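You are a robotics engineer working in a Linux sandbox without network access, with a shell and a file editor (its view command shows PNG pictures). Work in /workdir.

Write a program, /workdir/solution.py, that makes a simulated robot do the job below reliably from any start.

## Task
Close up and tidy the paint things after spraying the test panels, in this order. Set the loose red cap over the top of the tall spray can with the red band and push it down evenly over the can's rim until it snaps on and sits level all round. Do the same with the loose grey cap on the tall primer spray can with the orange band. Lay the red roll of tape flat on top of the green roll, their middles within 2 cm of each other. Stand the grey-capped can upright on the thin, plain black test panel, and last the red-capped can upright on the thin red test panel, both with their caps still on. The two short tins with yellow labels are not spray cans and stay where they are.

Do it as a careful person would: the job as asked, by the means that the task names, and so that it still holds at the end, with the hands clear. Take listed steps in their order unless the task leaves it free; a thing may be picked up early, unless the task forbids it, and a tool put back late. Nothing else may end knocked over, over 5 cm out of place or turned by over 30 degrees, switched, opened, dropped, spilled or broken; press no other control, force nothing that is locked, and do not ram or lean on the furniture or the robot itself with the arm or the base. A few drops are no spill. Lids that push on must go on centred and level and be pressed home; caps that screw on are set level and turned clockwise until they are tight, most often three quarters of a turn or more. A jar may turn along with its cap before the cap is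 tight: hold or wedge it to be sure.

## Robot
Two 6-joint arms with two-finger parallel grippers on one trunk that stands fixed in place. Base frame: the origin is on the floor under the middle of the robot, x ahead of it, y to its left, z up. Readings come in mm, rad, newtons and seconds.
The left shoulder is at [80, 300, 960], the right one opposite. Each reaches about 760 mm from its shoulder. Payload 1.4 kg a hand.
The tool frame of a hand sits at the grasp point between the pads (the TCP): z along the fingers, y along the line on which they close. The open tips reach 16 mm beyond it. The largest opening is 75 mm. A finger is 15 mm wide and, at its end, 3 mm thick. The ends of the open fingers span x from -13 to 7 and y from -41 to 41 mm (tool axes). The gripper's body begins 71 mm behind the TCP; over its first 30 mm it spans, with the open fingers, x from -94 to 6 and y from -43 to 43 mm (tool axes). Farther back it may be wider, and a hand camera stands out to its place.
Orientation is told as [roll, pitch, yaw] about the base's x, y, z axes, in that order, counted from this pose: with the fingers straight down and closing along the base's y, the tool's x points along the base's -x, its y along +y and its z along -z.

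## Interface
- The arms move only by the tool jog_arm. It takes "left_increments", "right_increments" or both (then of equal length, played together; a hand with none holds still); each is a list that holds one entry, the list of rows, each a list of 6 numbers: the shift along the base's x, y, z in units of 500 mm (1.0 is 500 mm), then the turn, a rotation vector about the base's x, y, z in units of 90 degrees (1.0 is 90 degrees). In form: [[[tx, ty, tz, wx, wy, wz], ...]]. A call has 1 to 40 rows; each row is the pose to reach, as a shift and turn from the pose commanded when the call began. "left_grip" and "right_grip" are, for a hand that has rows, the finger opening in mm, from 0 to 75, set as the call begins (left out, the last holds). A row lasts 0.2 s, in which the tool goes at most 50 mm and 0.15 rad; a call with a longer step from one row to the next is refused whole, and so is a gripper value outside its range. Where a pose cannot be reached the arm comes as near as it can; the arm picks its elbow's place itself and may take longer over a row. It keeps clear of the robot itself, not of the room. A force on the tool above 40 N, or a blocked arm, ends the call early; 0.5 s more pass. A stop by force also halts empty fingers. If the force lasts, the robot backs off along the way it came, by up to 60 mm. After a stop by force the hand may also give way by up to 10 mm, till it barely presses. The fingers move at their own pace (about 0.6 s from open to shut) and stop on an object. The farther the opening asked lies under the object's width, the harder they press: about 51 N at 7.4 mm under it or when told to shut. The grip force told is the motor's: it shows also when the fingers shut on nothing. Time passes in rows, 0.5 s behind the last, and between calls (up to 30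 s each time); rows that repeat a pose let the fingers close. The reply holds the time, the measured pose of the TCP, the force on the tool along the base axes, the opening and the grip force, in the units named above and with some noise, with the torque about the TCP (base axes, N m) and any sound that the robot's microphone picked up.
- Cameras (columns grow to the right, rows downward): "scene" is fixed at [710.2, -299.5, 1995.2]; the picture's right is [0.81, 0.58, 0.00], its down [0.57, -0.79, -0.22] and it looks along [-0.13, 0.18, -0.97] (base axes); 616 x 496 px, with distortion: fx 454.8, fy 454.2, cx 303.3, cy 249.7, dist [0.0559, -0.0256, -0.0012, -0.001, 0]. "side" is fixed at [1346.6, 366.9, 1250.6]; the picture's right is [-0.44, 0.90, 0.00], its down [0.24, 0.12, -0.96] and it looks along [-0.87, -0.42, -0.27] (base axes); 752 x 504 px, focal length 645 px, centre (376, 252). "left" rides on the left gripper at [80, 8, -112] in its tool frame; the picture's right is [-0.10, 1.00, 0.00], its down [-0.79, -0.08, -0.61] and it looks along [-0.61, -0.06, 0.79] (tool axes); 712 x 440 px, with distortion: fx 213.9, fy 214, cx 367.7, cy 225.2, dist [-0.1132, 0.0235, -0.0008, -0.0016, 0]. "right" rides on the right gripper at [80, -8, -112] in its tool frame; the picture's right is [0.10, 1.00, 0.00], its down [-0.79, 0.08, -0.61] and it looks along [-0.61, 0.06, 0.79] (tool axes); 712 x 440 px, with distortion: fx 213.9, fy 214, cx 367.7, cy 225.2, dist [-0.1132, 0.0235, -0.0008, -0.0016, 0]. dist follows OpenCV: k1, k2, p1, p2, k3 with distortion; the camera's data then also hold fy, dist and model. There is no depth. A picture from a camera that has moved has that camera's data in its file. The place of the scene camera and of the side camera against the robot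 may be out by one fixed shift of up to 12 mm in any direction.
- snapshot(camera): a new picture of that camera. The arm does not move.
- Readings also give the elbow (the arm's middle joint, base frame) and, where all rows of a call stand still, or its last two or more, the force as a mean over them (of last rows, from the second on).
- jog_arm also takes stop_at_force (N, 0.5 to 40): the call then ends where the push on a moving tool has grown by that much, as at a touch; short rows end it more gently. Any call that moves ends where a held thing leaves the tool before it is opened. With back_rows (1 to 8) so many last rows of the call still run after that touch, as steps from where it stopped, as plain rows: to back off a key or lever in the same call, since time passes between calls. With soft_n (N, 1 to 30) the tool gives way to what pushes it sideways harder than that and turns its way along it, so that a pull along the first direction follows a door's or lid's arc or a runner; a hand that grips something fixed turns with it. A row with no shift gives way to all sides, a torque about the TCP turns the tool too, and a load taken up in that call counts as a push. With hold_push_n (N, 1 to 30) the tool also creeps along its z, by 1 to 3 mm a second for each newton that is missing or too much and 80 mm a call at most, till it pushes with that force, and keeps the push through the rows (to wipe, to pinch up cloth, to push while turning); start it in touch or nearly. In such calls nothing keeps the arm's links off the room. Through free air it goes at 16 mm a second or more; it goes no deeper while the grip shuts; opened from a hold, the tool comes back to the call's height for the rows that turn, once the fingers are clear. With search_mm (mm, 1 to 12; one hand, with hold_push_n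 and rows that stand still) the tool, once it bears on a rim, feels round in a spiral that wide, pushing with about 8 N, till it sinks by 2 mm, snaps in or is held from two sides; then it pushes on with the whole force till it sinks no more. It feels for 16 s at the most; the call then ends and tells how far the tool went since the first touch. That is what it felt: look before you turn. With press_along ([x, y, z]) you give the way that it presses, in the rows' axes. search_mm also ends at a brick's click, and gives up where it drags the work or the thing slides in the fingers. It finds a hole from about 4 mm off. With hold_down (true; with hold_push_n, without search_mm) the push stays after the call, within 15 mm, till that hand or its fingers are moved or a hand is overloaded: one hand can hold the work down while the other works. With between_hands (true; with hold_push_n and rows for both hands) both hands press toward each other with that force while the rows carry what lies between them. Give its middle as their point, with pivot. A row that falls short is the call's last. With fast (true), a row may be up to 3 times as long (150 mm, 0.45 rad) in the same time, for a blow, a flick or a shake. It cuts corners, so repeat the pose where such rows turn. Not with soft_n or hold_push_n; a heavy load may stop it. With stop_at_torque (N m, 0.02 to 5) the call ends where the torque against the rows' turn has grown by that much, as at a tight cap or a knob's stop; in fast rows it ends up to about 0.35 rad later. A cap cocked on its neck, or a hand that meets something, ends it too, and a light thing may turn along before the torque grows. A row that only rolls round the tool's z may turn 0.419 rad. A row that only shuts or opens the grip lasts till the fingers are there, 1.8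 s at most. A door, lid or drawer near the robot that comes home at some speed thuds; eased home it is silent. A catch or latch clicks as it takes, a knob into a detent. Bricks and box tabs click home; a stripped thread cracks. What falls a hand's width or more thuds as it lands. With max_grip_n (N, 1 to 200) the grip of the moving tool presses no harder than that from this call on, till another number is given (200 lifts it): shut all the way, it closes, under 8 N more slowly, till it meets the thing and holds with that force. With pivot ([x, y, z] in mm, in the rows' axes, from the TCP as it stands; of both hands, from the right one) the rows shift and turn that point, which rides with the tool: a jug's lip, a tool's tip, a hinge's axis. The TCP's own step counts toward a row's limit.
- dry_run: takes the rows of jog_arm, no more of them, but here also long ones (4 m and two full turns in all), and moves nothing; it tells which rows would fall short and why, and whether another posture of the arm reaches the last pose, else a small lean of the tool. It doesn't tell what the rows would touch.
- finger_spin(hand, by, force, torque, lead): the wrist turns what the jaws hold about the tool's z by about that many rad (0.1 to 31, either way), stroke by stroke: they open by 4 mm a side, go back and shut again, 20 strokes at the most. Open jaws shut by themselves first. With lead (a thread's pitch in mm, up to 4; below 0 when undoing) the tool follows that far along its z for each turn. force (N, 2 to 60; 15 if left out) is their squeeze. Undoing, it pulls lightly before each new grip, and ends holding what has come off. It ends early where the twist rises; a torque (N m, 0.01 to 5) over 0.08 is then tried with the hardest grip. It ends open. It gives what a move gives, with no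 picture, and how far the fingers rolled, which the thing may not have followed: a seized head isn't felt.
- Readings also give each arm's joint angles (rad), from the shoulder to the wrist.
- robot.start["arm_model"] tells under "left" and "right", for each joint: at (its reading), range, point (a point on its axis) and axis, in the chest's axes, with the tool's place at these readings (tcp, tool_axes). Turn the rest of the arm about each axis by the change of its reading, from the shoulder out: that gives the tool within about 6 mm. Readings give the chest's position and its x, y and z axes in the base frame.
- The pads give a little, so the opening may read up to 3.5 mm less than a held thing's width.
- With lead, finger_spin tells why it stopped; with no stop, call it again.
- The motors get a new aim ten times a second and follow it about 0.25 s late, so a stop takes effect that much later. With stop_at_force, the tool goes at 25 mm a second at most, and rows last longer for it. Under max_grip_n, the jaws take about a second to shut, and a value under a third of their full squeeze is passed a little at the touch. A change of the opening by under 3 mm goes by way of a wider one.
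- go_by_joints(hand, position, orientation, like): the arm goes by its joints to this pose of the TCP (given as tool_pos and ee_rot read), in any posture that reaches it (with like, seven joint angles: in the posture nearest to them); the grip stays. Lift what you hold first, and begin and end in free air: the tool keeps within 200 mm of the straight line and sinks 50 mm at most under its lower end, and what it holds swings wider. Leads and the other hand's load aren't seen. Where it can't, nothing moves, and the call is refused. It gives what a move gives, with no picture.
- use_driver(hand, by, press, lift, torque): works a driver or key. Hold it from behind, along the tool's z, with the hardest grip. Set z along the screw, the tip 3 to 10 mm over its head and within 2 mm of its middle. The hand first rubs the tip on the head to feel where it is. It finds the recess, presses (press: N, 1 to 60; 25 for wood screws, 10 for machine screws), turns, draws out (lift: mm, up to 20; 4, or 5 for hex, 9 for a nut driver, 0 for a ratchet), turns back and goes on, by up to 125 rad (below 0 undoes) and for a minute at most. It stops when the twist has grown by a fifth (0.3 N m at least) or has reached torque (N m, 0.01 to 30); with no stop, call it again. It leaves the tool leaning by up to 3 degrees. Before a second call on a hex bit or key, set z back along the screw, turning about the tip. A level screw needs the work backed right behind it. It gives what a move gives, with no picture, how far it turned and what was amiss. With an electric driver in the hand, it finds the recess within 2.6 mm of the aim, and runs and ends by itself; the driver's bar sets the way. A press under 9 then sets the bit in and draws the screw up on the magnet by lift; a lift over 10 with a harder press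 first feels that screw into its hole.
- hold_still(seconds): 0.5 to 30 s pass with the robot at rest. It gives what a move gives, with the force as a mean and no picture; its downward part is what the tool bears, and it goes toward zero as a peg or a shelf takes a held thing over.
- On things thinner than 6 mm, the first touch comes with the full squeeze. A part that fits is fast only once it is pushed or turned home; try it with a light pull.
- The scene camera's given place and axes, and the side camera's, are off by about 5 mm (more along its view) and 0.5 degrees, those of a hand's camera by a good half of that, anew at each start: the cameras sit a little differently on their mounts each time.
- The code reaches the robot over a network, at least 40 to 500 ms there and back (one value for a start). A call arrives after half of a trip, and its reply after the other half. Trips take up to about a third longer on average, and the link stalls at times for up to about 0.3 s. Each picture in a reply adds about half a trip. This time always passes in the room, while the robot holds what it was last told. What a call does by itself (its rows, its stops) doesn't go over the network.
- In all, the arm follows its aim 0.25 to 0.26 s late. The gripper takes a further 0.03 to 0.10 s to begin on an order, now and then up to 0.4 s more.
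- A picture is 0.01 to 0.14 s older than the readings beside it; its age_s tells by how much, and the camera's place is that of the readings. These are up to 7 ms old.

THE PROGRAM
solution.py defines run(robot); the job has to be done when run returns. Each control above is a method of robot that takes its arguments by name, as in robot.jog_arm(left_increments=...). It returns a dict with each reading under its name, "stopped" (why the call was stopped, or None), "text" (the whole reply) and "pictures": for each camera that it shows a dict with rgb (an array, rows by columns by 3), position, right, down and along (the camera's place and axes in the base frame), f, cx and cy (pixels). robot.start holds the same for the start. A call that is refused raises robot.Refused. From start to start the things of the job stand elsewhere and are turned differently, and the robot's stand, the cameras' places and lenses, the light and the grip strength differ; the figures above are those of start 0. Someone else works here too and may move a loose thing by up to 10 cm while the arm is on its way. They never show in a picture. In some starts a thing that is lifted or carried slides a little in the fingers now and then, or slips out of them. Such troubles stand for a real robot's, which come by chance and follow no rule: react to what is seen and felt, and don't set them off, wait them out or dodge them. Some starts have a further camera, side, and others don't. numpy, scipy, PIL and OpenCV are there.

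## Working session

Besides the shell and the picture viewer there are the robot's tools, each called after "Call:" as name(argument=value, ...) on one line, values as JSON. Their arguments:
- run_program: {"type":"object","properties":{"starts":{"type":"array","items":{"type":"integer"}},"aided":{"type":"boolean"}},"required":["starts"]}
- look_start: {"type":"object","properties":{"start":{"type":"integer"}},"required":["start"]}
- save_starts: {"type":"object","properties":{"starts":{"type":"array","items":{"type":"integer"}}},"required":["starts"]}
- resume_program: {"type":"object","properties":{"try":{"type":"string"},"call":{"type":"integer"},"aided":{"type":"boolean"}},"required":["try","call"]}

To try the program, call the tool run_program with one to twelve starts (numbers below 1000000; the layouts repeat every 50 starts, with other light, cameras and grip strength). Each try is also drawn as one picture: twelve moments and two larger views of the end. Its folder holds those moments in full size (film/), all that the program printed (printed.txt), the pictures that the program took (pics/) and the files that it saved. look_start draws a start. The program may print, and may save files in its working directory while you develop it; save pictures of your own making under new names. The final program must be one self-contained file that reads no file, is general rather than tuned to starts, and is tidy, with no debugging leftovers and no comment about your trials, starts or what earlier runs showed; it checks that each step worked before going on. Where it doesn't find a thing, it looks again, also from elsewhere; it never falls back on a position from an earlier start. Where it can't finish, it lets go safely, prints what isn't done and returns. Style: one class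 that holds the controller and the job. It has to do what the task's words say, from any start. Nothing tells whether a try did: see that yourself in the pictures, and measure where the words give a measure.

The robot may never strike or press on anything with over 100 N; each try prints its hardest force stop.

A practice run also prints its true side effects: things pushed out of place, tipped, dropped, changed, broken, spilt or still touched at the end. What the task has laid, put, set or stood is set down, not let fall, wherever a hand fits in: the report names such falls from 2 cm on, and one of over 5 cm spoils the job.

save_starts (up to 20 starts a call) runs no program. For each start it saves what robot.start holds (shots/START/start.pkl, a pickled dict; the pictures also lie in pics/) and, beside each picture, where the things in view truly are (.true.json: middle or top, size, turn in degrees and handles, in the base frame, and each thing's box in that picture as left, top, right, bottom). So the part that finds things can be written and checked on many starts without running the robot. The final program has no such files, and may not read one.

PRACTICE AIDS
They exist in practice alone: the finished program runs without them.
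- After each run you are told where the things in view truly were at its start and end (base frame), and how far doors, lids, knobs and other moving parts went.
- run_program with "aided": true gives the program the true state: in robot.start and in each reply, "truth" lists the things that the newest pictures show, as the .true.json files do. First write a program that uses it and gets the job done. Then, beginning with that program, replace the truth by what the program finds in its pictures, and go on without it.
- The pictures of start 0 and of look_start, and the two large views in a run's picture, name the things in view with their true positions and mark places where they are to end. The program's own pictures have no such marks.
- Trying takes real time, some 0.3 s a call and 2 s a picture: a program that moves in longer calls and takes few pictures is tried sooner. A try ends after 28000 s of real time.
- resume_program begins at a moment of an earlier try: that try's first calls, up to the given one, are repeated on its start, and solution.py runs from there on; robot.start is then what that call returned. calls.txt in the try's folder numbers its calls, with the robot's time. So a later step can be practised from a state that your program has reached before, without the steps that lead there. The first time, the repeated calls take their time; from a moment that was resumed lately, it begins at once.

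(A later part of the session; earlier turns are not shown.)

```bash
cd /workdir && wc -l src/*.py && cat src/c_move.py
```

```text
  525 src/a_core.py
  327 src/b_job.py
  405 src/c_move.py
 1257 total
    # ------------------------------------------------------------ moving

    def play(self, arm, aims, **options):
        """Command these poses in turn."""
        rows = []
        for last, aim in zip([arm.aim, *aims], aims):
            step = offset(aim, last)
            count = 1 + int(max(norm(step[:3]) / 45, norm(step[3:]) / 0.13))
            rows += [shifted(last, step * (k + 1) / count) for k in range(count)]
        for first in range(0, len(rows), 40):
            part = rows[first:first + 40]
            steps = [(offset(aim, arm.aim) / np.repeat([500, 90 * DEG], 3)).tolist() for aim in part]
            reply = self.robot.jog_arm(**{arm.name + "_increments": [steps]}, **options)
            self.readings.update(reply)
            self.sounds += reply["text"].partition("heard:")[2]
            self.read_joints(arm)
            arm.aim = part[-1]
            lost = arm.held if arm.held and self.width(arm) < 2 * arm.held.shape.radius - 20 else None
            if lost:
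                self.let_go(arm).known, arm.load = False, 0.0
            if reply["stopped"]:
                arm.drift = np.zeros(6)
                arm.aim = aim_for(arm, arm.joints, arm.load)
            if lost:
                raise Setback(f"the {lost.name} has slipped out of the fingers")
            if reply["stopped"]:
                raise Stop(f"the {arm.name} arm {reply['stopped']}")

    def follow(self, arm, stations, stride=35):
        """Move the tool along straight lines, allowing for the joints' friction and the load."""
        joints, aims = arm.joints, []
        trim = offset(arm.aim, aim_for(arm, joints, arm.load))
        trim /= max(1, norm(trim[:3]) / 35, norm(trim[3:]) / 0.06)
        arm.load = arm.held.style.weight if arm.held else 0.0
        for goal in in_steps([self.tool(arm), *stations], stride):
            step = self.joints_for(arm, goal, joints, 0.03)[0] - joints
            arm.drift, count = (arm.drift + step / 0.002).clip(-1, 1), 1 + int(abs(step).max() / 0.07)
            for _ in range(count):
                joints = joints + step / count
                aims.append(shifted(aim_for(arm, joints, arm.load), trim))
        self.play(arm, aims)
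        if arm.load and self.foot(arm)[2] > TABLE + 18 and self.burden(arm) < 0.7:
            thing = arm.held
            if self.level_under(self.foot(arm), thing.shape.radius) <= PANEL[2]:
                self.release(arm)
            raise Setback(f"the {thing.name} has slid down in the fingers")

    def burden(self, arm):
        """What share of its load the hand bears, judged by how far the soft joints let it nod."""
        empty = aim_for(arm, arm.joints, 0.0)
        nod = offset(aim_for(arm, arm.joints, arm.load), empty)[3:]
        return offset(arm.aim, empty)[3:] @ nod / (nod @ nod)

    def push(self, arm, *forces):
        """Bear straight down with these forces in turn. Gives how far the tool has sunk."""
        height = self.tool(arm)[2, 3]
        ramp = [push for start, end in zip((-arm.load, *forces), forces)
                for push in np.linspace(start, end, 3 + int(abs(end - start) / 1.8))]
        arm.load, arm.drift = 0.0, np.zeros(6)
        with suppress(Stop):  # to be blocked is no mishap here
            self.play(arm, [aim_for(arm, arm.joints, -push) for push in ramp])
            arm.load = -forces[-1]
        return height - self.tool(arm)[2, 3]

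    def is_at(self, arm, goal, tolerance):
        miss = offset(goal, self.tool(arm))
        return (abs(miss[:3] @ goal[:3, 1]) < tolerance and norm(miss[:3]) < 1.7 * tolerance
                and norm(miss[3:]) < (0.5 + 0.5 * tolerance) * DEG)

    def settle(self, arm, goal, tolerance, stride=25):
        for _ in range(4):
            if self.is_at(arm, goal, tolerance):
                break
            self.follow(arm, [goal], stride)

    def home_in(self, arm, focus, goal, tolerance):
        """Look and move by turns until the tool is at goal(), which hangs on the map."""
        for _ in range(5):
            self.settle(arm, goal(), 0.7 * tolerance)
            self.look(arm, focus)
            if self.is_at(arm, goal(), tolerance):
                return
        if not self.is_at(arm, goal(), 2.5 * tolerance):
            raise Setback(f"the {arm.name} hand cannot be lined up")

    def set_jaws(self, arm, opening):
        self.play(arm, [arm.aim] * 4, **{arm.name + "_grip": opening})

    # ------------------------------------------------------------ planning

    def room(self, arm, tools, seed, load=None, but=()):
        """Free space round the arm and its load at each of these poses; below -50 out of reach."""
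        fingers = np.array(FINGER_BALLS) + [0, self.width(arm) / 2 - 37.5, 0, 0]
        balls = np.array([ball * np.array([1, side, 1, 1]) for ball in (*BODY_BALLS, *fingers)
                          for side in (1, -1)])
        if load:
            shape, grip = load
            rims = [(np.cos(angle) * shape.radius, np.sin(angle) * shape.radius, height)
                    for angle in np.arange(12) * 30 * DEG for height in (0, shape.height)]
            balls = np.vstack([balls, np.c_[carry(grip, rims), np.zeros(len(rims))]])
        things = [thing for thing in self.things.values()
                  if thing.grip is None and all(thing is not one for one in but)]
        tops = np.array([self.place(thing, thing.shape.height) for thing in things])
        radii = np.array([thing.shape.radius for thing in things])
        joints, free = seed, np.zeros(len(tools))
        for k, tool in enumerate(tools):
            joints, miss = self.joints_for(arm, tool, joints, 0.12)
            if miss > 1:
                free[k:] = -50 - miss
                break
            points = chain(arm, joints)[1]
            centres = np.vstack([carry(tool, balls[:, :3]), np.linspace(*points[2:4], 7), points[4]])
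            sizes = np.r_[balls[:, 3], [38] * 8]
            wide = norm(centres[:, None, :2] - tops[:, :2], axis=2) - radii
            over = centres[:, None, 2] - tops[:, 2]
            gaps = np.hypot(wide.clip(0), over.clip(0)) + np.maximum(wide, over).clip(None, 0)
            table = (centres[:, 2] - sizes)[:2 * len(BODY_BALLS)].min() - TABLE
            elbow = 60 * (joints[2] - arm.limits[2, 0])
            free[k] = min(40, (gaps.min(1) - sizes).min(), table, elbow)
        return free

    def best_heading(self, arm, thing, grip, place, loaded):
        """The merit and the heading that leave the hand most room at a place and on the way in."""
        stations, load = (thing.style.drop, (thing.shape, grip)) if loaded else (thing.style.grasp, None)
        but = [other for other in self.things.values()
               if other is thing or norm((self.place(other) - place)[:2]) < 30]
        bearing, options = np.arctan2(*(place - arm.points[0])[1::-1]), []
        for aside in (0, -8, 8, -16, 16, -24, 24, -32, 32, -42, 42, -54, 54):
            tool = tool_for(grip, place, bearing + aside * DEG)
            tools = [backed(tool, *station) for station in stations] + [tool]
            room = self.room(arm, tools, arm.zero, load, but).min()
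            options.append((min(room, 25) - 0.2 * abs(aside), bearing + aside * DEG))
            if room >= 25 or (aside == 0 and room < -70):
                break
        return max(options)

    def plan(self, thing, target):
        """The merit, hand, grip and heading that serve best to take a thing to its target."""
        style, start, options = thing.style, self.place(thing), [(-np.inf,) * 4]
        for arm in self.arms.values():
            far = norm(start - arm.points[0]) + norm(target - arm.points[0])
            for rank, pitch in enumerate(style.pitches):
                grip = style.grip(pitch * DEG)
                there, _ = self.best_heading(arm, thing, grip, target, True)
                if there > -50:
                    here, heading = self.best_heading(arm, thing, grip, start, False)
                    options.append((min(here, there) - rank - (far - 1200) / 100, arm, grip, heading))
                    if min(here, there) >= 22:
                        break
        return max(options, key=lambda option: option[0])

    def detours(self, arm, start, goal):
        """Poses behind and above both ends of a way, also turned to point away from the shoulder."""
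        high, poses = max(start[2, 3], goal[2, 3]), []
        for end, back, rise in product((start, goal), (0, 60, 130, 220), (None, 0, 25, 60, 110, 170)):
            tool = backed(end, back, 0 if rise is None else high + rise - end[2, 3])
            reach = tool[:3, 3] - arm.points[0]
            aside = np.arctan2(reach[1], reach[0]) - heading_of(tool)
            if back == 0 or norm(reach[:2]) > 280:
                poses += [tool, shifted(tool, np.r_[0, 0, 0, 0, 0, aside])][:1 + (abs(aside) > 0.2)]
        return poses

    def travel(self, arm, goal):
        """Go to a pose by a short way that keeps clear of things, with a load low and over the table."""
        start, load = self.tool(arm), arm.held and (arm.held.shape, arm.held.grip)
        stops = np.array([start, goal, *self.detours(arm, start, goal)])
        ends = [self.room(arm, [end], arm.joints, load)[0] for end in (start, goal)]

        def lack(tools):
            """By how much the room falls short of 22 mm, or of what there can be near an end."""
            away = norm(np.array(tools)[:, None, :3, 3] - stops[:2, :3, 3], axis=2)
            needed = (ends + (away - 30).clip(0) / 4).min(1).clip(None, 25) - 3
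            return max(0, (needed - self.room(arm, tools, arm.joints, load)).max())

        places = stops[:, :3, 3]
        costs = norm(places[:, None] - places, axis=2) + 60 * abs(stops[:, None] - stops)[..., :3, :3].max((2, 3))
        if load:
            feet = (stops @ arm.held.grip)[:, :3, 3]
            costs *= 1 + (np.maximum.outer(feet[:, 2], feet[:, 2]) - TABLE) / 100
            costs += 12 * (self.front + 60 - feet[:, 0]).clip(0)
        costs += 50 + 100 * np.array([lack([stop]) for stop in stops])
        lacks = {}
        while len(lacks) < 500:  # only the legs of the cheapest way so far are checked
            before, way = dijkstra(costs, indices=0, return_predecessors=True)[1], [1]
            while way[0]:
                way.insert(0, before[way[0]])
            legs = list(zip(way, way[1:]))
            if all(leg in lacks for leg in legs):
                break
            for leg in set(legs) - set(lacks):
                lacks[leg] = lack(in_steps(stops[list(leg)], 50))
                costs[leg] += 100 * lacks[leg]
        if max(lacks[leg] for leg in legs) > 12 or ends[1] < -5:
            raise Setback(f"the {arm.name} arm has no free way")
        if not (arm.held and arm.held.style.weight):
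            return self.follow(arm, stops[way[1:]])
        for begin, end in zip(stops[way], stops[way[1:]]):  # in stages, so that a slide is soon noticed
            step = offset(end, begin)
            for share in np.linspace(0, 1, 2 + int(norm(step[:3]) / 60))[1:]:
                self.follow(arm, [shifted(begin, step * share)], 25)
                self.check_grip(self.picture(arm.name))
                if (inv(load[1]) @ arm.held.grip)[2, 3] < -10:
                    raise Setback(f"the {arm.held.name} has slid down in the fingers")

    def park(self, arm, lookout=LOOKOUTS[0]):
        (x, y, z), heading, pitch = lookout
        side = np.sign(arm.points[0, 1])
        goal = pose(facing(side * heading * DEG, pitch * DEG), (x, side * y, z))
        if arm.mount is None:
            self.follow(arm, [backed(self.tool(arm), 15, 105), goal])
        elif not self.is_at(arm, goal, 15):
            self.travel(arm, goal)

    # ------------------------------------------------------------ handling

    def approach(self, arm, focus, goal, stations, tolerances):
        """Go in towards goal() by way of the stations, looking at each."""
        self.travel(arm, backed(goal(), *stations[0]))
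        if not arm.held and self.width(arm) < 72:
            self.set_jaws(arm, 75)
        self.watch()
        self.look(arm, focus)
        for station, tolerance in zip(stations[1:], tolerances):
            self.home_in(arm, focus, lambda: backed(goal(), *station), tolerance)

    def pick(self, thing, target):
        """Grip a thing so that it can go to target. Gives the arm that holds it."""
        merit, arm, grip, heading = self.plan(thing, target)
        if merit < -15:
            raise Setback(f"there is no room or reach to move the {thing.name}")
        for other in self.arms.values():
            if other is not arm:
                self.park(other)

        def goal():
            return tool_for(grip, self.place(thing), heading)

        self.approach(arm, thing, goal, thing.style.grasp, (4, 2))
        self.settle(arm, goal(), 2, 15)
        self.set_jaws(arm, 0)
        if abs(self.width(arm) - 2 * thing.shape.radius + 1) > 4:
            self.set_jaws(arm, 75)
            raise Setback(f"the fingers have missed the {thing.name}")
        miss = offset(inv(self.tool(arm)) @ goal() @ grip, grip)
        thing.grip, arm.held = shifted(grip, miss * [1, 0, 1, 0, 1, 0]), thing  # the jaws square it
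        return arm

    def hoist(self, arm):
        """Raise the held thing clear of what it has stood on and of what is under it now."""
        thing, foot = arm.held, self.foot(arm)
        rise = TABLE + max(thing.level, self.level_under(foot, thing.shape.radius)) + 33 - foot[2]
        if rise > 12:
            self.follow(arm, [backed(self.tool(arm), 0, rise)], 20)
            self.look(arm)

    def bring(self, arm, target, focus=None):
        """Carry the held thing to target(), and lower it till it is borne there."""
        thing = arm.held
        self.hoist(arm)
        _, heading = self.best_heading(arm, thing, thing.grip, target(), True)

        def goal():
            return tool_for(thing.grip, target(), heading)

        self.approach(arm, focus, goal, thing.style.drop, (2 * thing.style.tolerance, thing.style.tolerance))
        self.follow(arm, [goal()], 7)
        self.push(arm, 2)
        if abs(offset(goal(), self.tool(arm))[2]) > 12 + 8 * thing.style.weight:
            self.follow(arm, [backed(goal(), *thing.style.drop[1])], 15)
            raise Setback(f"the {thing.name} does not come to rest where it should")

    def foot(self, arm):
        return (self.tool(arm) @ arm.held.grip)[:3, 3]

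    def level_under(self, place, radius=0.0):
        """Height above the table of what would bear a thing that is put down at this place."""
        return max([0.0] + [thing.level + thing.seat for thing in self.standing()
                            if norm((self.place(thing) - place)[:2]) < thing.shape.radius + radius])

    def let_go(self, arm):
        thing, foot = arm.held, self.foot(arm)
        self.put_on_map(thing, foot, self.level_under(foot), 3)
        thing.grip = arm.held = None
        return thing

    def release(self, arm):
        """Take the pressure off, open the fingers and draw them back."""
        self.push(arm, 0)
        thing = self.let_go(arm)
        self.set_jaws(arm, 75)
        self.follow(arm, [backed(self.tool(arm), *station) for station in thing.style.grasp[:0:-1]], 25)

    def put_back(self, arm):
        if arm.held:
            thing = arm.held
            self.bring(arm, lambda: self.place(thing))
            self.release(arm)

    def put_down(self, arm):
        """Lower a held thing onto whatever lies under it."""
        if arm.held:
            foot = self.foot(arm)
            self.follow(arm, [backed(self.tool(arm), 0, TABLE + self.level_under(foot) - foot[2])], 10)
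            self.push(arm, 2)
            self.release(arm)

    def reseat(self, arm):
        """Open the fingers for a moment, so that the cap settles level on the can, and grip anew."""
        self.set_jaws(arm, 72)
        self.set_jaws(arm, 0)
        can, tool = self.things[arm.held.goal], self.tool(arm)
        arm.held.grip = inv(tool) @ pose(rotation([0, 0, heading_of(tool)]), self.place(can, can.seat + 3))

    def press_home(self, arm):
        """Press the held cap down until it snaps, and try it with a pull too light to lift the can."""
        self.sounds = ""
        for force in (18, 18, 25):
            self.push(arm, force, 0)
            if "snap" in self.sounds:
                break
            self.reseat(arm)
        if self.push(arm, -2.2) < -4.5:
            self.follow(arm, [backed(self.tool(arm), 0, 25)], 15)
            raise Setback(f"the {arm.held.name} has not snapped on")

    # ------------------------------------------------------------ steps

    def put_on_goal(self, thing):
        """One step of the job: put a thing on what it belongs on."""
        base = self.things[thing.goal]

        def target():
            return self.place(base, base.seat)

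        if not (thing.known and base.known):
            raise Setback(f"the {(base if thing.known else thing).name} cannot be found")
        arm = next((arm for arm in self.arms.values() if arm.held is thing), None)
        if arm is None:
            for other in self.arms.values():
                self.put_back(other)
            arm = self.pick(thing, target())
        self.bring(arm, target, base if base.shape.round else None)
        if base.capped:
            self.press_home(arm)
            del self.things[thing.name]
            thing, base.shape, base.seat = base, base.capped, base.capped.height
        self.release(arm)
        self.look(arm, thing)

    def is_done(self, thing):
        base = self.things[thing.goal]
        return (not base.capped and thing.grip is None
                and norm(self.place(thing) - self.place(base, base.seat)) < 11)

    def to_do(self):
        """The things that are not yet in place, in the order of the job; a fitted cap is its can's."""
        order = ("red cap", "grey cap", "red tape", "grey can", "red can")
        things = [self.things[name] for name in order if name in self.things]
        return [thing for thing in things if not self.is_done(thing)]

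    def missing(self):
        return [thing for thing in self.things.values() if not thing.known and "tin" not in thing.name]

    def survey(self, lookouts):
        """Bring the map up to date, looking from one lookout after the other for what is missing."""
        for lookout in lookouts:
            if lookout:
                for arm in self.arms.values():
                    self.put_back(arm)
                    with suppress(Setback):
                        self.park(arm, lookout)
                if len(self.missing()) > (0 if lookout is LOOKOUTS[0] else 2):
                    self.forget()
            self.review()
            if not self.missing():
                return

    def run(self):
        lookouts = LOOKOUTS
        for _ in range(14):
            try:
                self.survey(lookouts)
                if not self.to_do():
                    return print("Both cans are capped and on their panels; the tapes are stacked.")
                for thing in self.to_do():
                    self.put_on_goal(thing)
                lookouts = LOOKOUTS
            except (Setback, self.robot.Refused) as why:
                print(f"Setback: {why}.")
                lookouts = [None] + LOOKOUTS
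        self.give_up()

    def give_up(self):
        for arm in self.arms.values():
            for action in (self.put_back, self.put_down, self.park):
                try:
                    action(arm)
                except (Setback, self.robot.Refused) as why:
                    print(f"Setback: {why}.")
        for thing in self.to_do():
            print(f"Not done: the {thing.name} is not on the {thing.goal}.")


def run(robot):
    PaintJob(robot).run()
```

```bash
cd /workdir && cat src/a_core.py
```

```text
"""Cap two spray cans, stack two rolls of tape and stand the cans on their test panels.

Things are found by fitting their outlines to the pictures. One Kalman filter holds their
places together with the errors of the arms and cameras, and every grasp and set-down is
steered by the hand's own camera. Lengths are in mm, angles in rad, poses 4 x 4 matrices.
"""
from contextlib import suppress
from itertools import product
from types import SimpleNamespace

import cv2
import numpy as np
from numpy.linalg import inv, norm
from scipy.sparse.csgraph import dijkstra
from scipy.spatial import ConvexHull
from scipy.spatial.transform import Rotation

DEG = np.pi / 180
TABLE = 850.0
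HANDS = ("left", "right")

# Outlines of the round things from the foot up: radius, height, whether the ring there shows
# as a line, and the colour of the wall that follows ("own" is the thing's colour).
CAP = [(0, 0, 0, ""), (32.3, 0, 1, "own"), (32, 22, 0, "own"), (31.6, 47, 0, ""),
       (31, 49.7, 0, ""), (29.8, 50.8, 0, ""), (27.3, 51.2, 0, "own"), (0, 51.2, 0, "")]
TIN = [(0, 0, 0, ""), (36.9, 0.3, 0, ""), (36.9, 3, 0, ""), (35.9, 5, 0, "yellow"),
       (35.9, 31, 0, ""), (35.9, 67, 0, ""), (36.7, 68.5, 0, ""), (36.7, 71, 0, ""), (35, 72, 0, "")]
BODY = [(0, 0, 0, ""), (32.2, 0.3, 0, ""), (32, 4.7, 1, ""), (32, 135, 0, "band"), (32, 141, 0, "band")]
DOME = [(31.2, 145.7, 1, ""), (31, 147.7, 0, ""), (27, 155, 0, ""), (22.5, 160.5, 0, ""),
        (16.3, 164.5, 0, ""), (16.3, 167, 0, ""), (7.7, 167, 0, ""), (7.7, 177.5, 0, ""),
        (0, 177.5, 0, "")]
TAPE = [(0, 0, 0, ""), (31, 0.2, 1, "own"), (31, 19.5, 0, "own"), (20.4, 19.5, 1, ""),
        (17.3, 19.5, 1, ""), (0, 19.5, 0, "")]
PANEL = (49.8, 37.3, 5.0)
TIN_TOP, SEAT = 72.0, 147.0
CAPPED = BODY + DOME[:1] + [(r, z + SEAT, 0, colour) for r, z, _, colour in CAP[1:]]

# Edge of an open finger as the hand's camera sees it, and the finger's bulk (tool frame).
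FINGER_EDGE = [(-40.7, 37.5, -35), (-6.9, 37.5, 16), (6.5, 37.5, 16), (6.5, 40.5, 16),
               (8.5, 43.6, -12.5), (8, 48.3, -22.4)]
FINGER_ROOT = [(7, 59, -45), (7, 64, -68), (7, 37.5, -68), (-62, 37.5, -68), (-62, 60, -68)]
PALM = list(product((-94, 7), (-64, 64), (-58, -190)))
# Balls (x, y, z, radius) that fill the fingers, and the rest of the hand with its camera.
FINGER_BALLS = [(0, 36, 8, 8), (-6, 34, -14, 13), (-16, 38, -38, 22)]
BODY_BALLS = [(-20, 35, -80, 28), (-65, 35, -80, 28), (-44, 0, -125, 36), (-44, 0, -165, 40),
              (35, 0, -118, 14), (80, 6, -116, 19)]
JOINTS = [0, 1, 3, 4, 5, 6]
STIFFNESS = np.array([80, 80, 80, 10, 10, 10]) * 1000.0  # N mm per rad
FRICTION = np.array([2.5, 8.5, 6.5, 7, 3.5, 4]) / 1000  # rad by which a joint trails its aim
PLAY = np.array([0.7, 1.0, 1.0, 4.0, 1.5, 1.5]) * DEG  # how far a joint may lie from its reading
HUES = {"red": (-2, 13), "orange": (25, 11), "yellow": (50, 14), "green": (125, 40)}


# ---------------------------------------------------------------- poses

def rotation(vector):
    return cv2.Rodrigues(np.asarray(vector, float))[0]


def pose(turn=np.eye(3), place=(0, 0, 0)):
    result = np.eye(4)
    result[:3, :3], result[:3, 3] = turn, place
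    return result


def carry(frame, points):
    return np.asarray(points) @ frame[:3, :3].T + frame[:3, 3]


def shifted(frame, step):
    """The pose after a shift and a turn about its own origin, both in the outer axes."""
    return pose(rotation(step[3:]) @ frame[:3, :3], frame[:3, 3] + step[:3])


def offset(frame, origin):
    """The step that takes origin to frame."""
    turn = Rotation.from_matrix(frame[:3, :3] @ origin[:3, :3].T).as_rotvec()
    return np.r_[frame[:3, 3] - origin[:3, 3], turn]


def square(matrix):
    return Rotation.from_matrix(matrix).as_matrix()


def spread(frame, shifts, turns, lever=(0, 0, 0)):
    """Covariance of a step, lever away from frame, from deviations along and about its axes."""
    root = np.kron(np.eye(2), frame[:3, :3]) * np.r_[shifts, np.multiply(turns, DEG)]
    root[:3] += np.cross(root[3:].T, lever).T
    return root @ root.T


def facing(heading, pitch):
    """Axes of a tool that points along heading, pitch below the level, with its jaws level."""
    return rotation([0, 0, heading]) @ rotation([0, np.pi / 2 + pitch, 0])


def grip_at(height, pitch, lead=0.0):
    """Pose in the tool's frame of an upright thing gripped at that height, lead ahead of the TCP."""
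    return inv(pose(facing(0, pitch), (-lead, 0, height)))


def cap_grip(pitch):
    return grip_at(28, pitch)


def can_grip(pitch):
    return grip_at(94, pitch, 3)


def tape_grip(pitch):
    """The fingers' lowest corners meet the roll's sides, just clear of the table."""
    sin, cos = np.sin(pitch), np.cos(pitch)
    return grip_at(3 + 16 * sin + 7 * cos, pitch, 16 * cos - 7 * sin - 1)


def heading_of(tool):
    return np.arctan2(-tool[0, 1], tool[1, 1])


def tool_for(grip, place, heading):
    """Pose of the tool at which a thing that sits at grip in the hand stands upright at place."""
    tool = inv(grip)
    return pose(rotation([0, 0, heading - heading_of(tool)]), place) @ tool


def backed(tool, back, up):
    """The pose drawn back along its heading, and raised."""
    ahead = np.cross(tool[:3, 1], [0, 0, 1])
    return pose(tool[:3, :3], tool[:3, 3] - back * ahead / norm(ahead) + [0, 0, up])


def in_steps(stations, stride):
    """Poses along straight lines through the stations, easing in and out of each line."""
    poses = []
    for start, end in zip(stations, stations[1:]):
        step = offset(end, start)
        count = 3 + int(1.5 * max(norm(step[:3]), 300 * norm(step[3:])) / stride)
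        share = np.arange(1, count + 1) / count
        poses += [shifted(start, step * s) for s in share ** 2 * (3 - 2 * share)]
    return poses


# How each kind of thing is handled: the grip, its pitches by preference (degrees), the weight (N),
# the stations (back, up) at which the hand looks on its way to the grasp and to the set-down,
# and how closely it must be lined up there.
CAP_STYLE = SimpleNamespace(
    grip=cap_grip, pitches=(25, 20, 15, 11, 7, 3, 36, 42, 50), weight=0.0,
    grasp=[(100, 60), (60, 35), (28, 12)], drop=[(45, 55), (0, 48), (0, 22)], tolerance=1.5)
TAPE_STYLE = SimpleNamespace(
    grip=tape_grip, pitches=(65, 57, 50, 43, 36, 30), weight=0.0,
    grasp=[(35, 100), (15, 55), (4, 24)], drop=[(20, 55), (0, 35), (0, 18)], tolerance=2.0)
CAN_STYLE = SimpleNamespace(
    grip=can_grip, pitches=(18, 14, 10, 6, 2), weight=4.1,
    grasp=[(165, 40), (80, 15), (35, 0)], drop=[(70, 40), (0, 35), (0, 20)], tolerance=3.0)
# Places (x, y, z) and headings and pitches (degrees) from which the left hand views the table;
# the right hand mirrors them. The first is where the arms wait.
LOOKOUTS = [((350, 260, 1090), -8, 42), ((400, 140, 1130), -12, 48), ((380, 440, 1100), -22, 44)]


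# ---------------------------------------------------------------- arms

def make_arm(model, chest):
    points = carry(chest, model["point"])[JOINTS]
    axes = np.array(model["axis"])[JOINTS] @ chest[:3, :3].T
    limits, zero = np.array(model["range"], float)[JOINTS], np.array(model["at"])[JOINTS]
    upper, lower = (link / norm(link) for link in np.diff(points[1:4], axis=0))
    limits[2, 0] = max(limits[2, 0], zero[2] - np.arccos(upper @ lower) + 0.1)
    return SimpleNamespace(points=points, axes=axes / norm(axes, axis=1, keepdims=True),
                           limits=limits, zero=zero,
                           tool=chest @ pose(square(np.array(model["tool_axes"]).T), model["tcp"]))


def chain(arm, joints):
    """Pose of the tool, and the points and directions of the joints' axes."""
    turn, shift, points, axes = np.eye(3), np.zeros(3), [], []
    for point, axis, angle in zip(arm.points, arm.axes, joints - arm.zero):
        points.append(turn @ point + shift)
        axes.append(turn @ axis)
        turn = turn @ rotation(axis * angle)
        shift = points[-1] - turn @ point
    return pose(turn, shift) @ arm.tool, np.array(points), np.array(axes)


def forward(arm, joints):
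    return chain(arm, joints)[0]


def solve(arm, goal, joints, margin=0.0):
    """Joint angles for a pose of the tool, and by how many mm they miss it."""
    for _ in range(25):
        tool, points, axes = chain(arm, joints)
        miss = offset(goal, tool) * [1, 1, 1, 200, 200, 200]
        if norm(miss) < 0.03:
            break
        slope = np.c_[np.cross(axes, tool[:3, 3] - points), 200 * axes]
        step = slope @ np.linalg.solve(slope.T @ slope + 20 * np.eye(6), miss)
        joints = (joints + step * min(1, 0.4 / abs(step).max())).clip(
            arm.limits[:, 0] + margin, arm.limits[:, 1] - margin)
    return joints, norm(miss)


def aim_for(arm, joints, lift):
    """The pose to command so that the soft joints come to these angles, lifting with that force."""
    tool, points, axes = chain(arm, joints)
    lean = lift * np.cross(axes, tool[:3, 3] - points)[:, 2] / STIFFNESS
    return forward(arm, joints + lean + FRICTION * arm.drift)


# ---------------------------------------------------------------- shapes

def round_shape(profile, **colours):
    """A solid of revolution, with samples of its coloured walls and its convex hull."""
    radius, height, lines = (np.array([row[k] for row in profile], float) for k in range(3))
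    angles = np.linspace(0, 2 * np.pi, 16, endpoint=False)
    ring = np.c_[np.cos(angles), np.sin(angles), np.zeros(16)]
    paint = []
    for (r0, z0, _, colour), (r1, z1, _, _) in zip(profile, profile[1:]):
        if colour:
            normal = ring * (z1 - z0) + [0, 0, r0 - r1]
            paint.append((colours.get(colour, colour),
                          ring * (r0 + r1) / 2 + [0, 0, (z0 + z1) / 2], normal))
    corners = np.vstack([ring * r + [0, 0, z] for r, z in zip(radius, height)])
    return SimpleNamespace(outline=lambda eye, gap: round_outline(radius, height, lines, eye, gap),
                           paint=paint, hull=hull(corners), radius=radius.max(),
                           height=height.max(), round=True)


def round_outline(radius, height, lines, eye, gap):
    """Points and tangents of the silhouette and the marked rings, as seen from eye."""
    far, bearing = np.hypot(eye[0], eye[1]), np.arctan2(eye[1], eye[0])
    dr, dz = np.diff(radius), np.diff(height)
    length = np.hypot(dr, dz)
    reach, limit = dz * far, dz * radius[:-1] + dr * (eye[2] - height[:-1])
    parts = []
    for k in np.flatnonzero(abs(reach) > abs(limit)):
        count = int(length[k] / gap + 0.6)
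        along = (np.arange(count) + 0.5) / max(count, 1)
        for side in (1, -1):
            angle = bearing + side * np.arccos(limit[k] / reach[k])
            out = np.array([np.cos(angle), np.sin(angle), 0])
            run = out * dr[k] + [0, 0, dz[k]]
            points = out * radius[k] + [0, 0, height[k]] + along[:, None] * run
            parts.append(np.c_[points, np.tile(run / length[k], (count, 1))])
    for k in range(1, len(length)):
        angle = np.linspace(0, 2 * np.pi, int(2 * np.pi * radius[k] / gap), endpoint=False)
        below, above = (reach[j] * np.cos(angle) > limit[j] for j in (k - 1, k))
        angle = bearing + angle[below | above if lines[k] else below ^ above]
        cos, sin = np.cos(angle), np.sin(angle)
        parts.append(np.c_[radius[k] * cos, radius[k] * sin, height[k] + 0 * cos, -sin, cos, 0 * cos])
    edge = np.vstack(parts)
    rays = eye - edge[:, :3]
    rays /= norm(rays, axis=1, keepdims=True)
    probes = edge[:, None, :3] + rays[:, None] * np.geomspace(1.5, 55, 10)[:, None]
    order = np.argsort(height, kind="stable")
    wall = np.interp(probes[..., 2], height[order], radius[order], left=0, right=0)
    return edge[~(norm(probes[..., :2], axis=2) < wall - 0.4).any(1)]


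def line_outline(corners, gap):
    parts = []
    for start, end in zip(corners, corners[1:]):
        run = np.subtract(end, start)
        count = max(1, int(norm(run) / gap))
        along = (np.arange(count)[:, None] + 0.5) / count
        parts.append(np.c_[start + along * run, np.tile(run / norm(run), (count, 1))])
    return np.vstack(parts)


def panel_shape(colour):
    top = np.array([(1, 1, 1), (-1, 1, 1), (-1, -1, 1), (1, -1, 1), (1, 1, 1)]) * PANEL

    def outline(eye, gap):
        edge = line_outline(top, gap)
        outward = np.cross(edge[:, 3:], [0, 0, 1])
        edge[((eye - edge[:, :3]) * outward).sum(1) > 0, 2] = 0
        return edge

    face = np.array(list(product(np.linspace(-0.8, 0.8, 5), (-0.7, 0, 0.7), [1]))) * PANEL
    return SimpleNamespace(outline=outline, paint=[(colour, face, 0 * face + [0, 0, 30])],
                           hull=hull(np.vstack([top, top * [1, 1, 0]])),
                           radius=PANEL[0], height=PANEL[2], round=False)


def finger_shape():
    def outline(_, gap):
        return np.vstack([line_outline(np.array(FINGER_EDGE) * [1, side, 1], gap)
                          for side in (1, -1)])

    return SimpleNamespace(outline=outline, paint=[], height=0.0)


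def hull(points):
    """Planes of the convex hull; a point lies inside where all give it a negative value."""
    return np.unique(ConvexHull(points).equations.round(4), axis=0)


def link_hulls(points, tool):
    """Generous solids round an arm's links and its hand, each with the pose of its planes."""
    cube = np.array(list(product((-45, 45), repeat=3)))
    links = [np.vstack([start + cube, end + cube]) for start, end in zip(points[1:4], points[2:5])]
    fingers = list(product((-62, 10), (-55, 55), (-60, 16)))
    camera = list(product((0, 105), (-30, 30), (-90, -140)))
    return [(np.eye(4), hull(link)) for link in links] + [(tool, hull(part)) for part in (PALM, fingers, camera)]


def behind(points, eye, planes):
    """Which of the points the convex solid, with a thin margin, hides from eye."""
    outside = points @ planes[:, :3].T + planes[:, 3] - 1.5
    slope = (points - eye) @ planes[:, :3].T + 1e-9
    cross = outside / slope
    enter = np.where(slope > 0, cross, 0).max(1).clip(0)
    return enter < np.where(slope < 0, cross, 1).min(1).clip(None, 1)


# ---------------------------------------------------------------- pictures

def project(view, points):
    """Pixels of points that are given in the camera's frame."""
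    depth = np.maximum(points[..., 2], 1.0)
    x, y = ((points[..., k] / depth).clip(-3, 3) for k in (0, 1))
    k1, k2, p1, p2, k3 = view.lens
    r2 = x * x + y * y
    gain = 1 + r2 * (k1 + r2 * (k2 + r2 * k3))
    u = x * gain + 2 * p1 * x * y + p2 * (r2 + 2 * x * x)
    v = y * gain + 2 * p2 * x * y + p1 * (r2 + 2 * y * y)
    return np.stack([u, v], -1) * view.focal + view.centre


def sample(image, pixels):
    grid = pixels.reshape(len(pixels), -1, 2).astype(np.float32)
    values = cv2.remap(image, grid, None, cv2.INTER_LINEAR)
    return values.reshape(pixels.shape[:-1] + image.shape[2:])


def make_view(picture):
    axes = square(np.array([picture[key] for key in ("right", "down", "along")]).T)
    return SimpleNamespace(
        image=cv2.GaussianBlur(np.asarray(picture["rgb"], np.float32) / 255, (0, 0), 0.6),
        given=pose(axes, picture["position"]), lens=np.float32(picture.get("dist", [0] * 5)),
        focal=np.float32([picture["f"], picture.get("fy", picture["f"])]),
        centre=np.float32([picture["cx"], picture["cy"]]), fields={})


def table_samples(view, ahead):
    """Colours of the table's plane along a line from right to left at each distance ahead."""
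    spots = np.array([[(x, y, TABLE) for y in range(-500, 500, 10)] for x in ahead])
    return sample(view.image, project(view, carry(inv(view.given), spots)))


def table_white(view):
    """Colour of the bare table, which most of the work area shows."""
    values = table_samples(view, range(460, 700, 10)).reshape(-1, 3)
    values = values[values.min(1) > 0]
    return np.median(values[values.sum(1) >= np.median(values.sum(1))], axis=0)


def table_front(view):
    """How far ahead the light table begins."""
    ahead = np.arange(250, 600, 5)
    light = table_samples(view, ahead).sum(2)
    return ahead[2 + np.median(light[4:] - light[:-4], axis=1).argmax()]


def develop(view, white):
    """Add the colour maps and the thinned, oriented edges to a view."""
    view.image = image = (view.image / white).astype(np.float32)
    hue, saturation, value = cv2.split(cv2.cvtColor(image, cv2.COLOR_RGB2HSV))
    vivid = ((saturation - 0.2) / 0.2).clip(0, 1) * (value / 0.1 - 0.5).clip(0, 1)
    view.colours = {name: vivid * ((width - abs((hue - middle + 180) % 360 - 180)) / 5 + 0.5).clip(0, 1)
                    for name, (middle, width) in HUES.items()}
    view.colours["grey"] = (1 - vivid) * (np.minimum(value - 0.2, 0.95 - value) / 0.1).clip(0, 1)
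    view.colours["black"] = (1 - vivid) * ((0.6 - value) / 0.25).clip(0, 1)
    dx, dy = (cv2.Sobel(image, cv2.CV_32F, *order) / 8 for order in ((1, 0), (0, 1)))
    double = np.dstack([(dx * dx - dy * dy).sum(2), (2 * dx * dy).sum(2)])
    power = norm(double, axis=2, keepdims=True)
    ridge = cv2.Canny((dx * 4000).astype(np.int16), (dy * 4000).astype(np.int16), 25, 25,
                      L2gradient=True)
    view.edges = double / (power + 0.02 ** 2) * (ridge[..., None] > 0)


def edge_field(view, blur):
    if blur not in view.fields:
        view.fields[blur] = cv2.GaussianBlur(view.edges, (0, 0), blur) * np.float32(2.5 * blur)
    return view.fields[blur]


def in_sight(view, points, blockers):
    pixels = project(view, points)
    size = np.array(view.image.shape[1::-1])
    seen = ((pixels > 3) & (pixels < size - 4)).all(1)
    seen &= norm(points[:, :2], axis=1) < 1.9 * points[:, 2]
    for frame, planes in blockers:
        back = inv(frame)
        seen &= ~behind(carry(back, points), back[:3, 3], planes)
    return seen


def render(view, shape, frame, blockers, spacing):
    """What the camera should see of a shape: its outline, and spots of its colours."""
    eye = inv(frame)[:3, 3]
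    gap = max(1.2, spacing * norm(eye - [0, 0, shape.height / 2]) / view.focal[0])
    edge = shape.outline(eye, gap)
    points = carry(frame, edge[:, :3])
    seen = in_sight(view, points, blockers)
    if seen.sum() < 12:
        return None
    points, tangents = points[seen], edge[seen, 3:] @ frame[:3, :3].T
    pixels = project(view, points)
    run = project(view, points + 0.2 * tangents) - pixels
    normals = run[:, ::-1] * [-1, 1] / (norm(run, axis=1, keepdims=True) + 1e-9)
    slope = np.stack([((project(view, points + 0.1 * axis) - pixels) * normals).sum(1) / 0.1
                      for axis in np.eye(3)], 1)
    spots = []
    for colour, places, normal in shape.paint:  # a normal is as long as its patch is wide
        rays = eye - places
        breadth = (rays * normal).sum(1) * view.focal[0] / (rays * rays).sum(1)
        upright = (rays * normal).sum(1) / norm(rays, axis=1) / norm(normal, axis=1)
        weight = np.minimum((breadth - 1) / 2, upright - 0.15)
        places = carry(frame, places)
        keep = (weight > 0) & in_sight(view, places, blockers)
        if keep.any():
            spots.append((colour, places[keep], weight[keep]))
    return SimpleNamespace(points=points, pixels=pixels, normals=normals, spots=spots,
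                           jacobian=np.c_[slope, np.cross(points - frame[:3, 3], slope)],
                           share=seen.mean(), origin=frame[:3, 3])


def rate(view, model, steps, blur):
    """Agreement of edges and of colours with the model, for each small step of its pose."""
    turns = Rotation.from_rotvec(steps[:, 3:]).as_matrix().transpose(0, 2, 1).astype(np.float32)
    places = (steps[:, None, :3] + model.origin).astype(np.float32)

    def pixels(points):
        return project(view, (points - model.origin).astype(np.float32) @ turns + places)

    nx, ny = model.normals.T
    field = sample(edge_field(view, blur), pixels(model.points))
    edges = (field[..., 0] * (nx * nx - ny * ny) + field[..., 1] * 2 * nx * ny).clip(-0.5, 1)
    colour, total = np.zeros(len(steps)), 0.0
    for name, points, weight in model.spots:
        colour += sample(view.colours[name], pixels(points)) @ weight
        total += weight.sum()
    return edges.mean(1), (colour + 0.25) / (total + 0.5)


def scan(view, model, covariance, pitch, extent=3.0, budget=4000):
    """Best step on a grid that covers the covariance; gives the grid cell's covariance too."""
    root = np.linalg.cholesky(covariance)
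    motion = model.jacobian @ root
    sizes, axes = np.linalg.eigh(motion.T @ motion / len(motion))
    sizes = np.sqrt(sizes.clip(1e-9))
    while np.prod(2 * np.round(extent * sizes / pitch) + 1) > 2 * budget:
        pitch *= 1.1
    ticks = [np.arange(-n, n + 1) * pitch / size
             for size, n in zip(sizes, np.round(extent * sizes / pitch))]
    grid = np.stack(np.meshgrid(*ticks), -1).reshape(-1, 6)
    grid = grid[norm(grid, axis=1) <= 1.25 * extent]
    steps = grid @ (root @ axes).T
    edges, colour = rate(view, model, steps, max(1.0, round(1.4 * pitch) / 2))
    scores = edges + 0.45 * colour - 0.01 * (grid * grid).sum(1) * (extent > 2)
    cell = root @ axes * np.minimum(1, 0.5 * pitch / sizes)
    return scores.max(), steps[scores.argmax()], cell @ cell.T


def edge_gaps(view, model, reach):
    """Distance along each outline normal to the likeliest edge, and how much that edge counts."""
    ticks = np.arange(-reach - 1.5, reach + 1.6, 0.5)
    across = model.normals[:, None, None] * ticks[:, None, None]
    along = (model.normals[:, ::-1] * [1, -1])[:, None, None] * np.array([[-1.0], [0], [1]])
    strips = (sample(view.image, model.pixels[:, None, None] + across + along) ** 2.2).mean(2)
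    slope, ticks = norm(strips[:, 2:] - strips[:, :-2], axis=2), ticks[2:-2]
    before, here, after = slope[:, :-2], slope[:, 1:-1], slope[:, 2:]
    light = strips[:, 2:-2].mean(2) + 0.003
    peaks = here * (here >= before) * (here > after) / (2.2 * light ** 0.55)
    best = np.arange(len(peaks)), (np.sqrt(peaks) * np.exp(-(ticks / reach) ** 2)).argmax(1)
    fine = (before - after)[best] / ((before - 2 * here + after)[best] - 1e-9) / 4
    return ticks[best[1]] + fine.clip(-0.5, 0.5), (peaks[best] / 0.05).clip(0, 1)


def locate(view, shape, guess, covariance, blockers=()):
    """Fit a shape near its guessed pose in the camera's frame; None if it is out of sight."""
    frame, cell = guess, covariance
    for spacing, pitch in ((5, 2.0), (4, 1.0), (4, 0.7)):
        model = render(view, shape, frame, blockers, spacing)
        if model is None:
            return None
        _, step, cell = scan(view, model, cell, pitch, budget=2500)
        frame = shifted(frame, step)
    prior = np.diag([0, 0, 0, 0, 0, 0, 0.3 ** -2])  # the last unknown is a swell of the outline
    prior[:6, :6] = inv(covariance)
    for reach in (3, 2.5, 2, 2):
        model = render(view, shape, frame, blockers, 2.5)
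        if model is None:
            return None
        gaps, trust = edge_gaps(view, model, reach)
        middle = project(view, carry(frame, [0, 0, shape.height / 2]))
        slope = np.c_[model.jacobian, np.sign(((model.pixels - middle) * model.normals).sum(1))]
        step, drift = np.zeros(7), np.r_[offset(frame, guess), 0]
        for _ in range(4):
            weight = trust / (1 + ((gaps - slope @ step) / (0.45 * reach)) ** 2) ** 2
            weighted = slope.T * weight * min(2.0, 80 / len(gaps))
            step = np.linalg.solve(weighted @ slope + prior, weighted @ gaps - prior @ drift)
        frame = shifted(frame, step[:6])
    edges, colour = rate(view, model, step[None, :6], 1.0)
    prior, posterior = prior[:6, :6], inv(weighted @ slope + prior)[:6, :6]
    drift = offset(frame, guess)
    return SimpleNamespace(frame=frame, information=inv(posterior) - prior, pull=prior @ drift,
                           surprise=np.sqrt(drift @ prior @ drift), edges=edges[0],
                           colour=colour[0], share=model.share, count=len(gaps),
                           score=edges[0] + 0.25 * colour[0])


def sweep(view, shape, camera, height, places, size, blockers):
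    """Search square patches of the table for an upright shape; best (score, x, y, yaw) first."""
    back, found = inv(camera), []
    yaws = [0.0] if shape.round else np.arange(0, 180, 30) * DEG
    for place, yaw in product(places, yaws):
        frame = back @ pose(rotation([0, 0, yaw]), [*place, height])
        model = render(view, shape, frame, blockers, 4)
        if model is not None and model.share > 0.4:
            patch = spread(back, (size / 3, size / 3, 0.01), (0.01, 0.01, 0.01 if shape.round else 10))
            score, step, _ = scan(view, model, patch, 1.5, extent=1.7, budget=1500)
            frame = camera @ shifted(frame, step)
            found.append(((score - 0.4) * model.share, frame[0, 3], frame[1, 3], np.arctan2(frame[1, 0], frame[0, 0])))
    return sorted(found, reverse=True)
```

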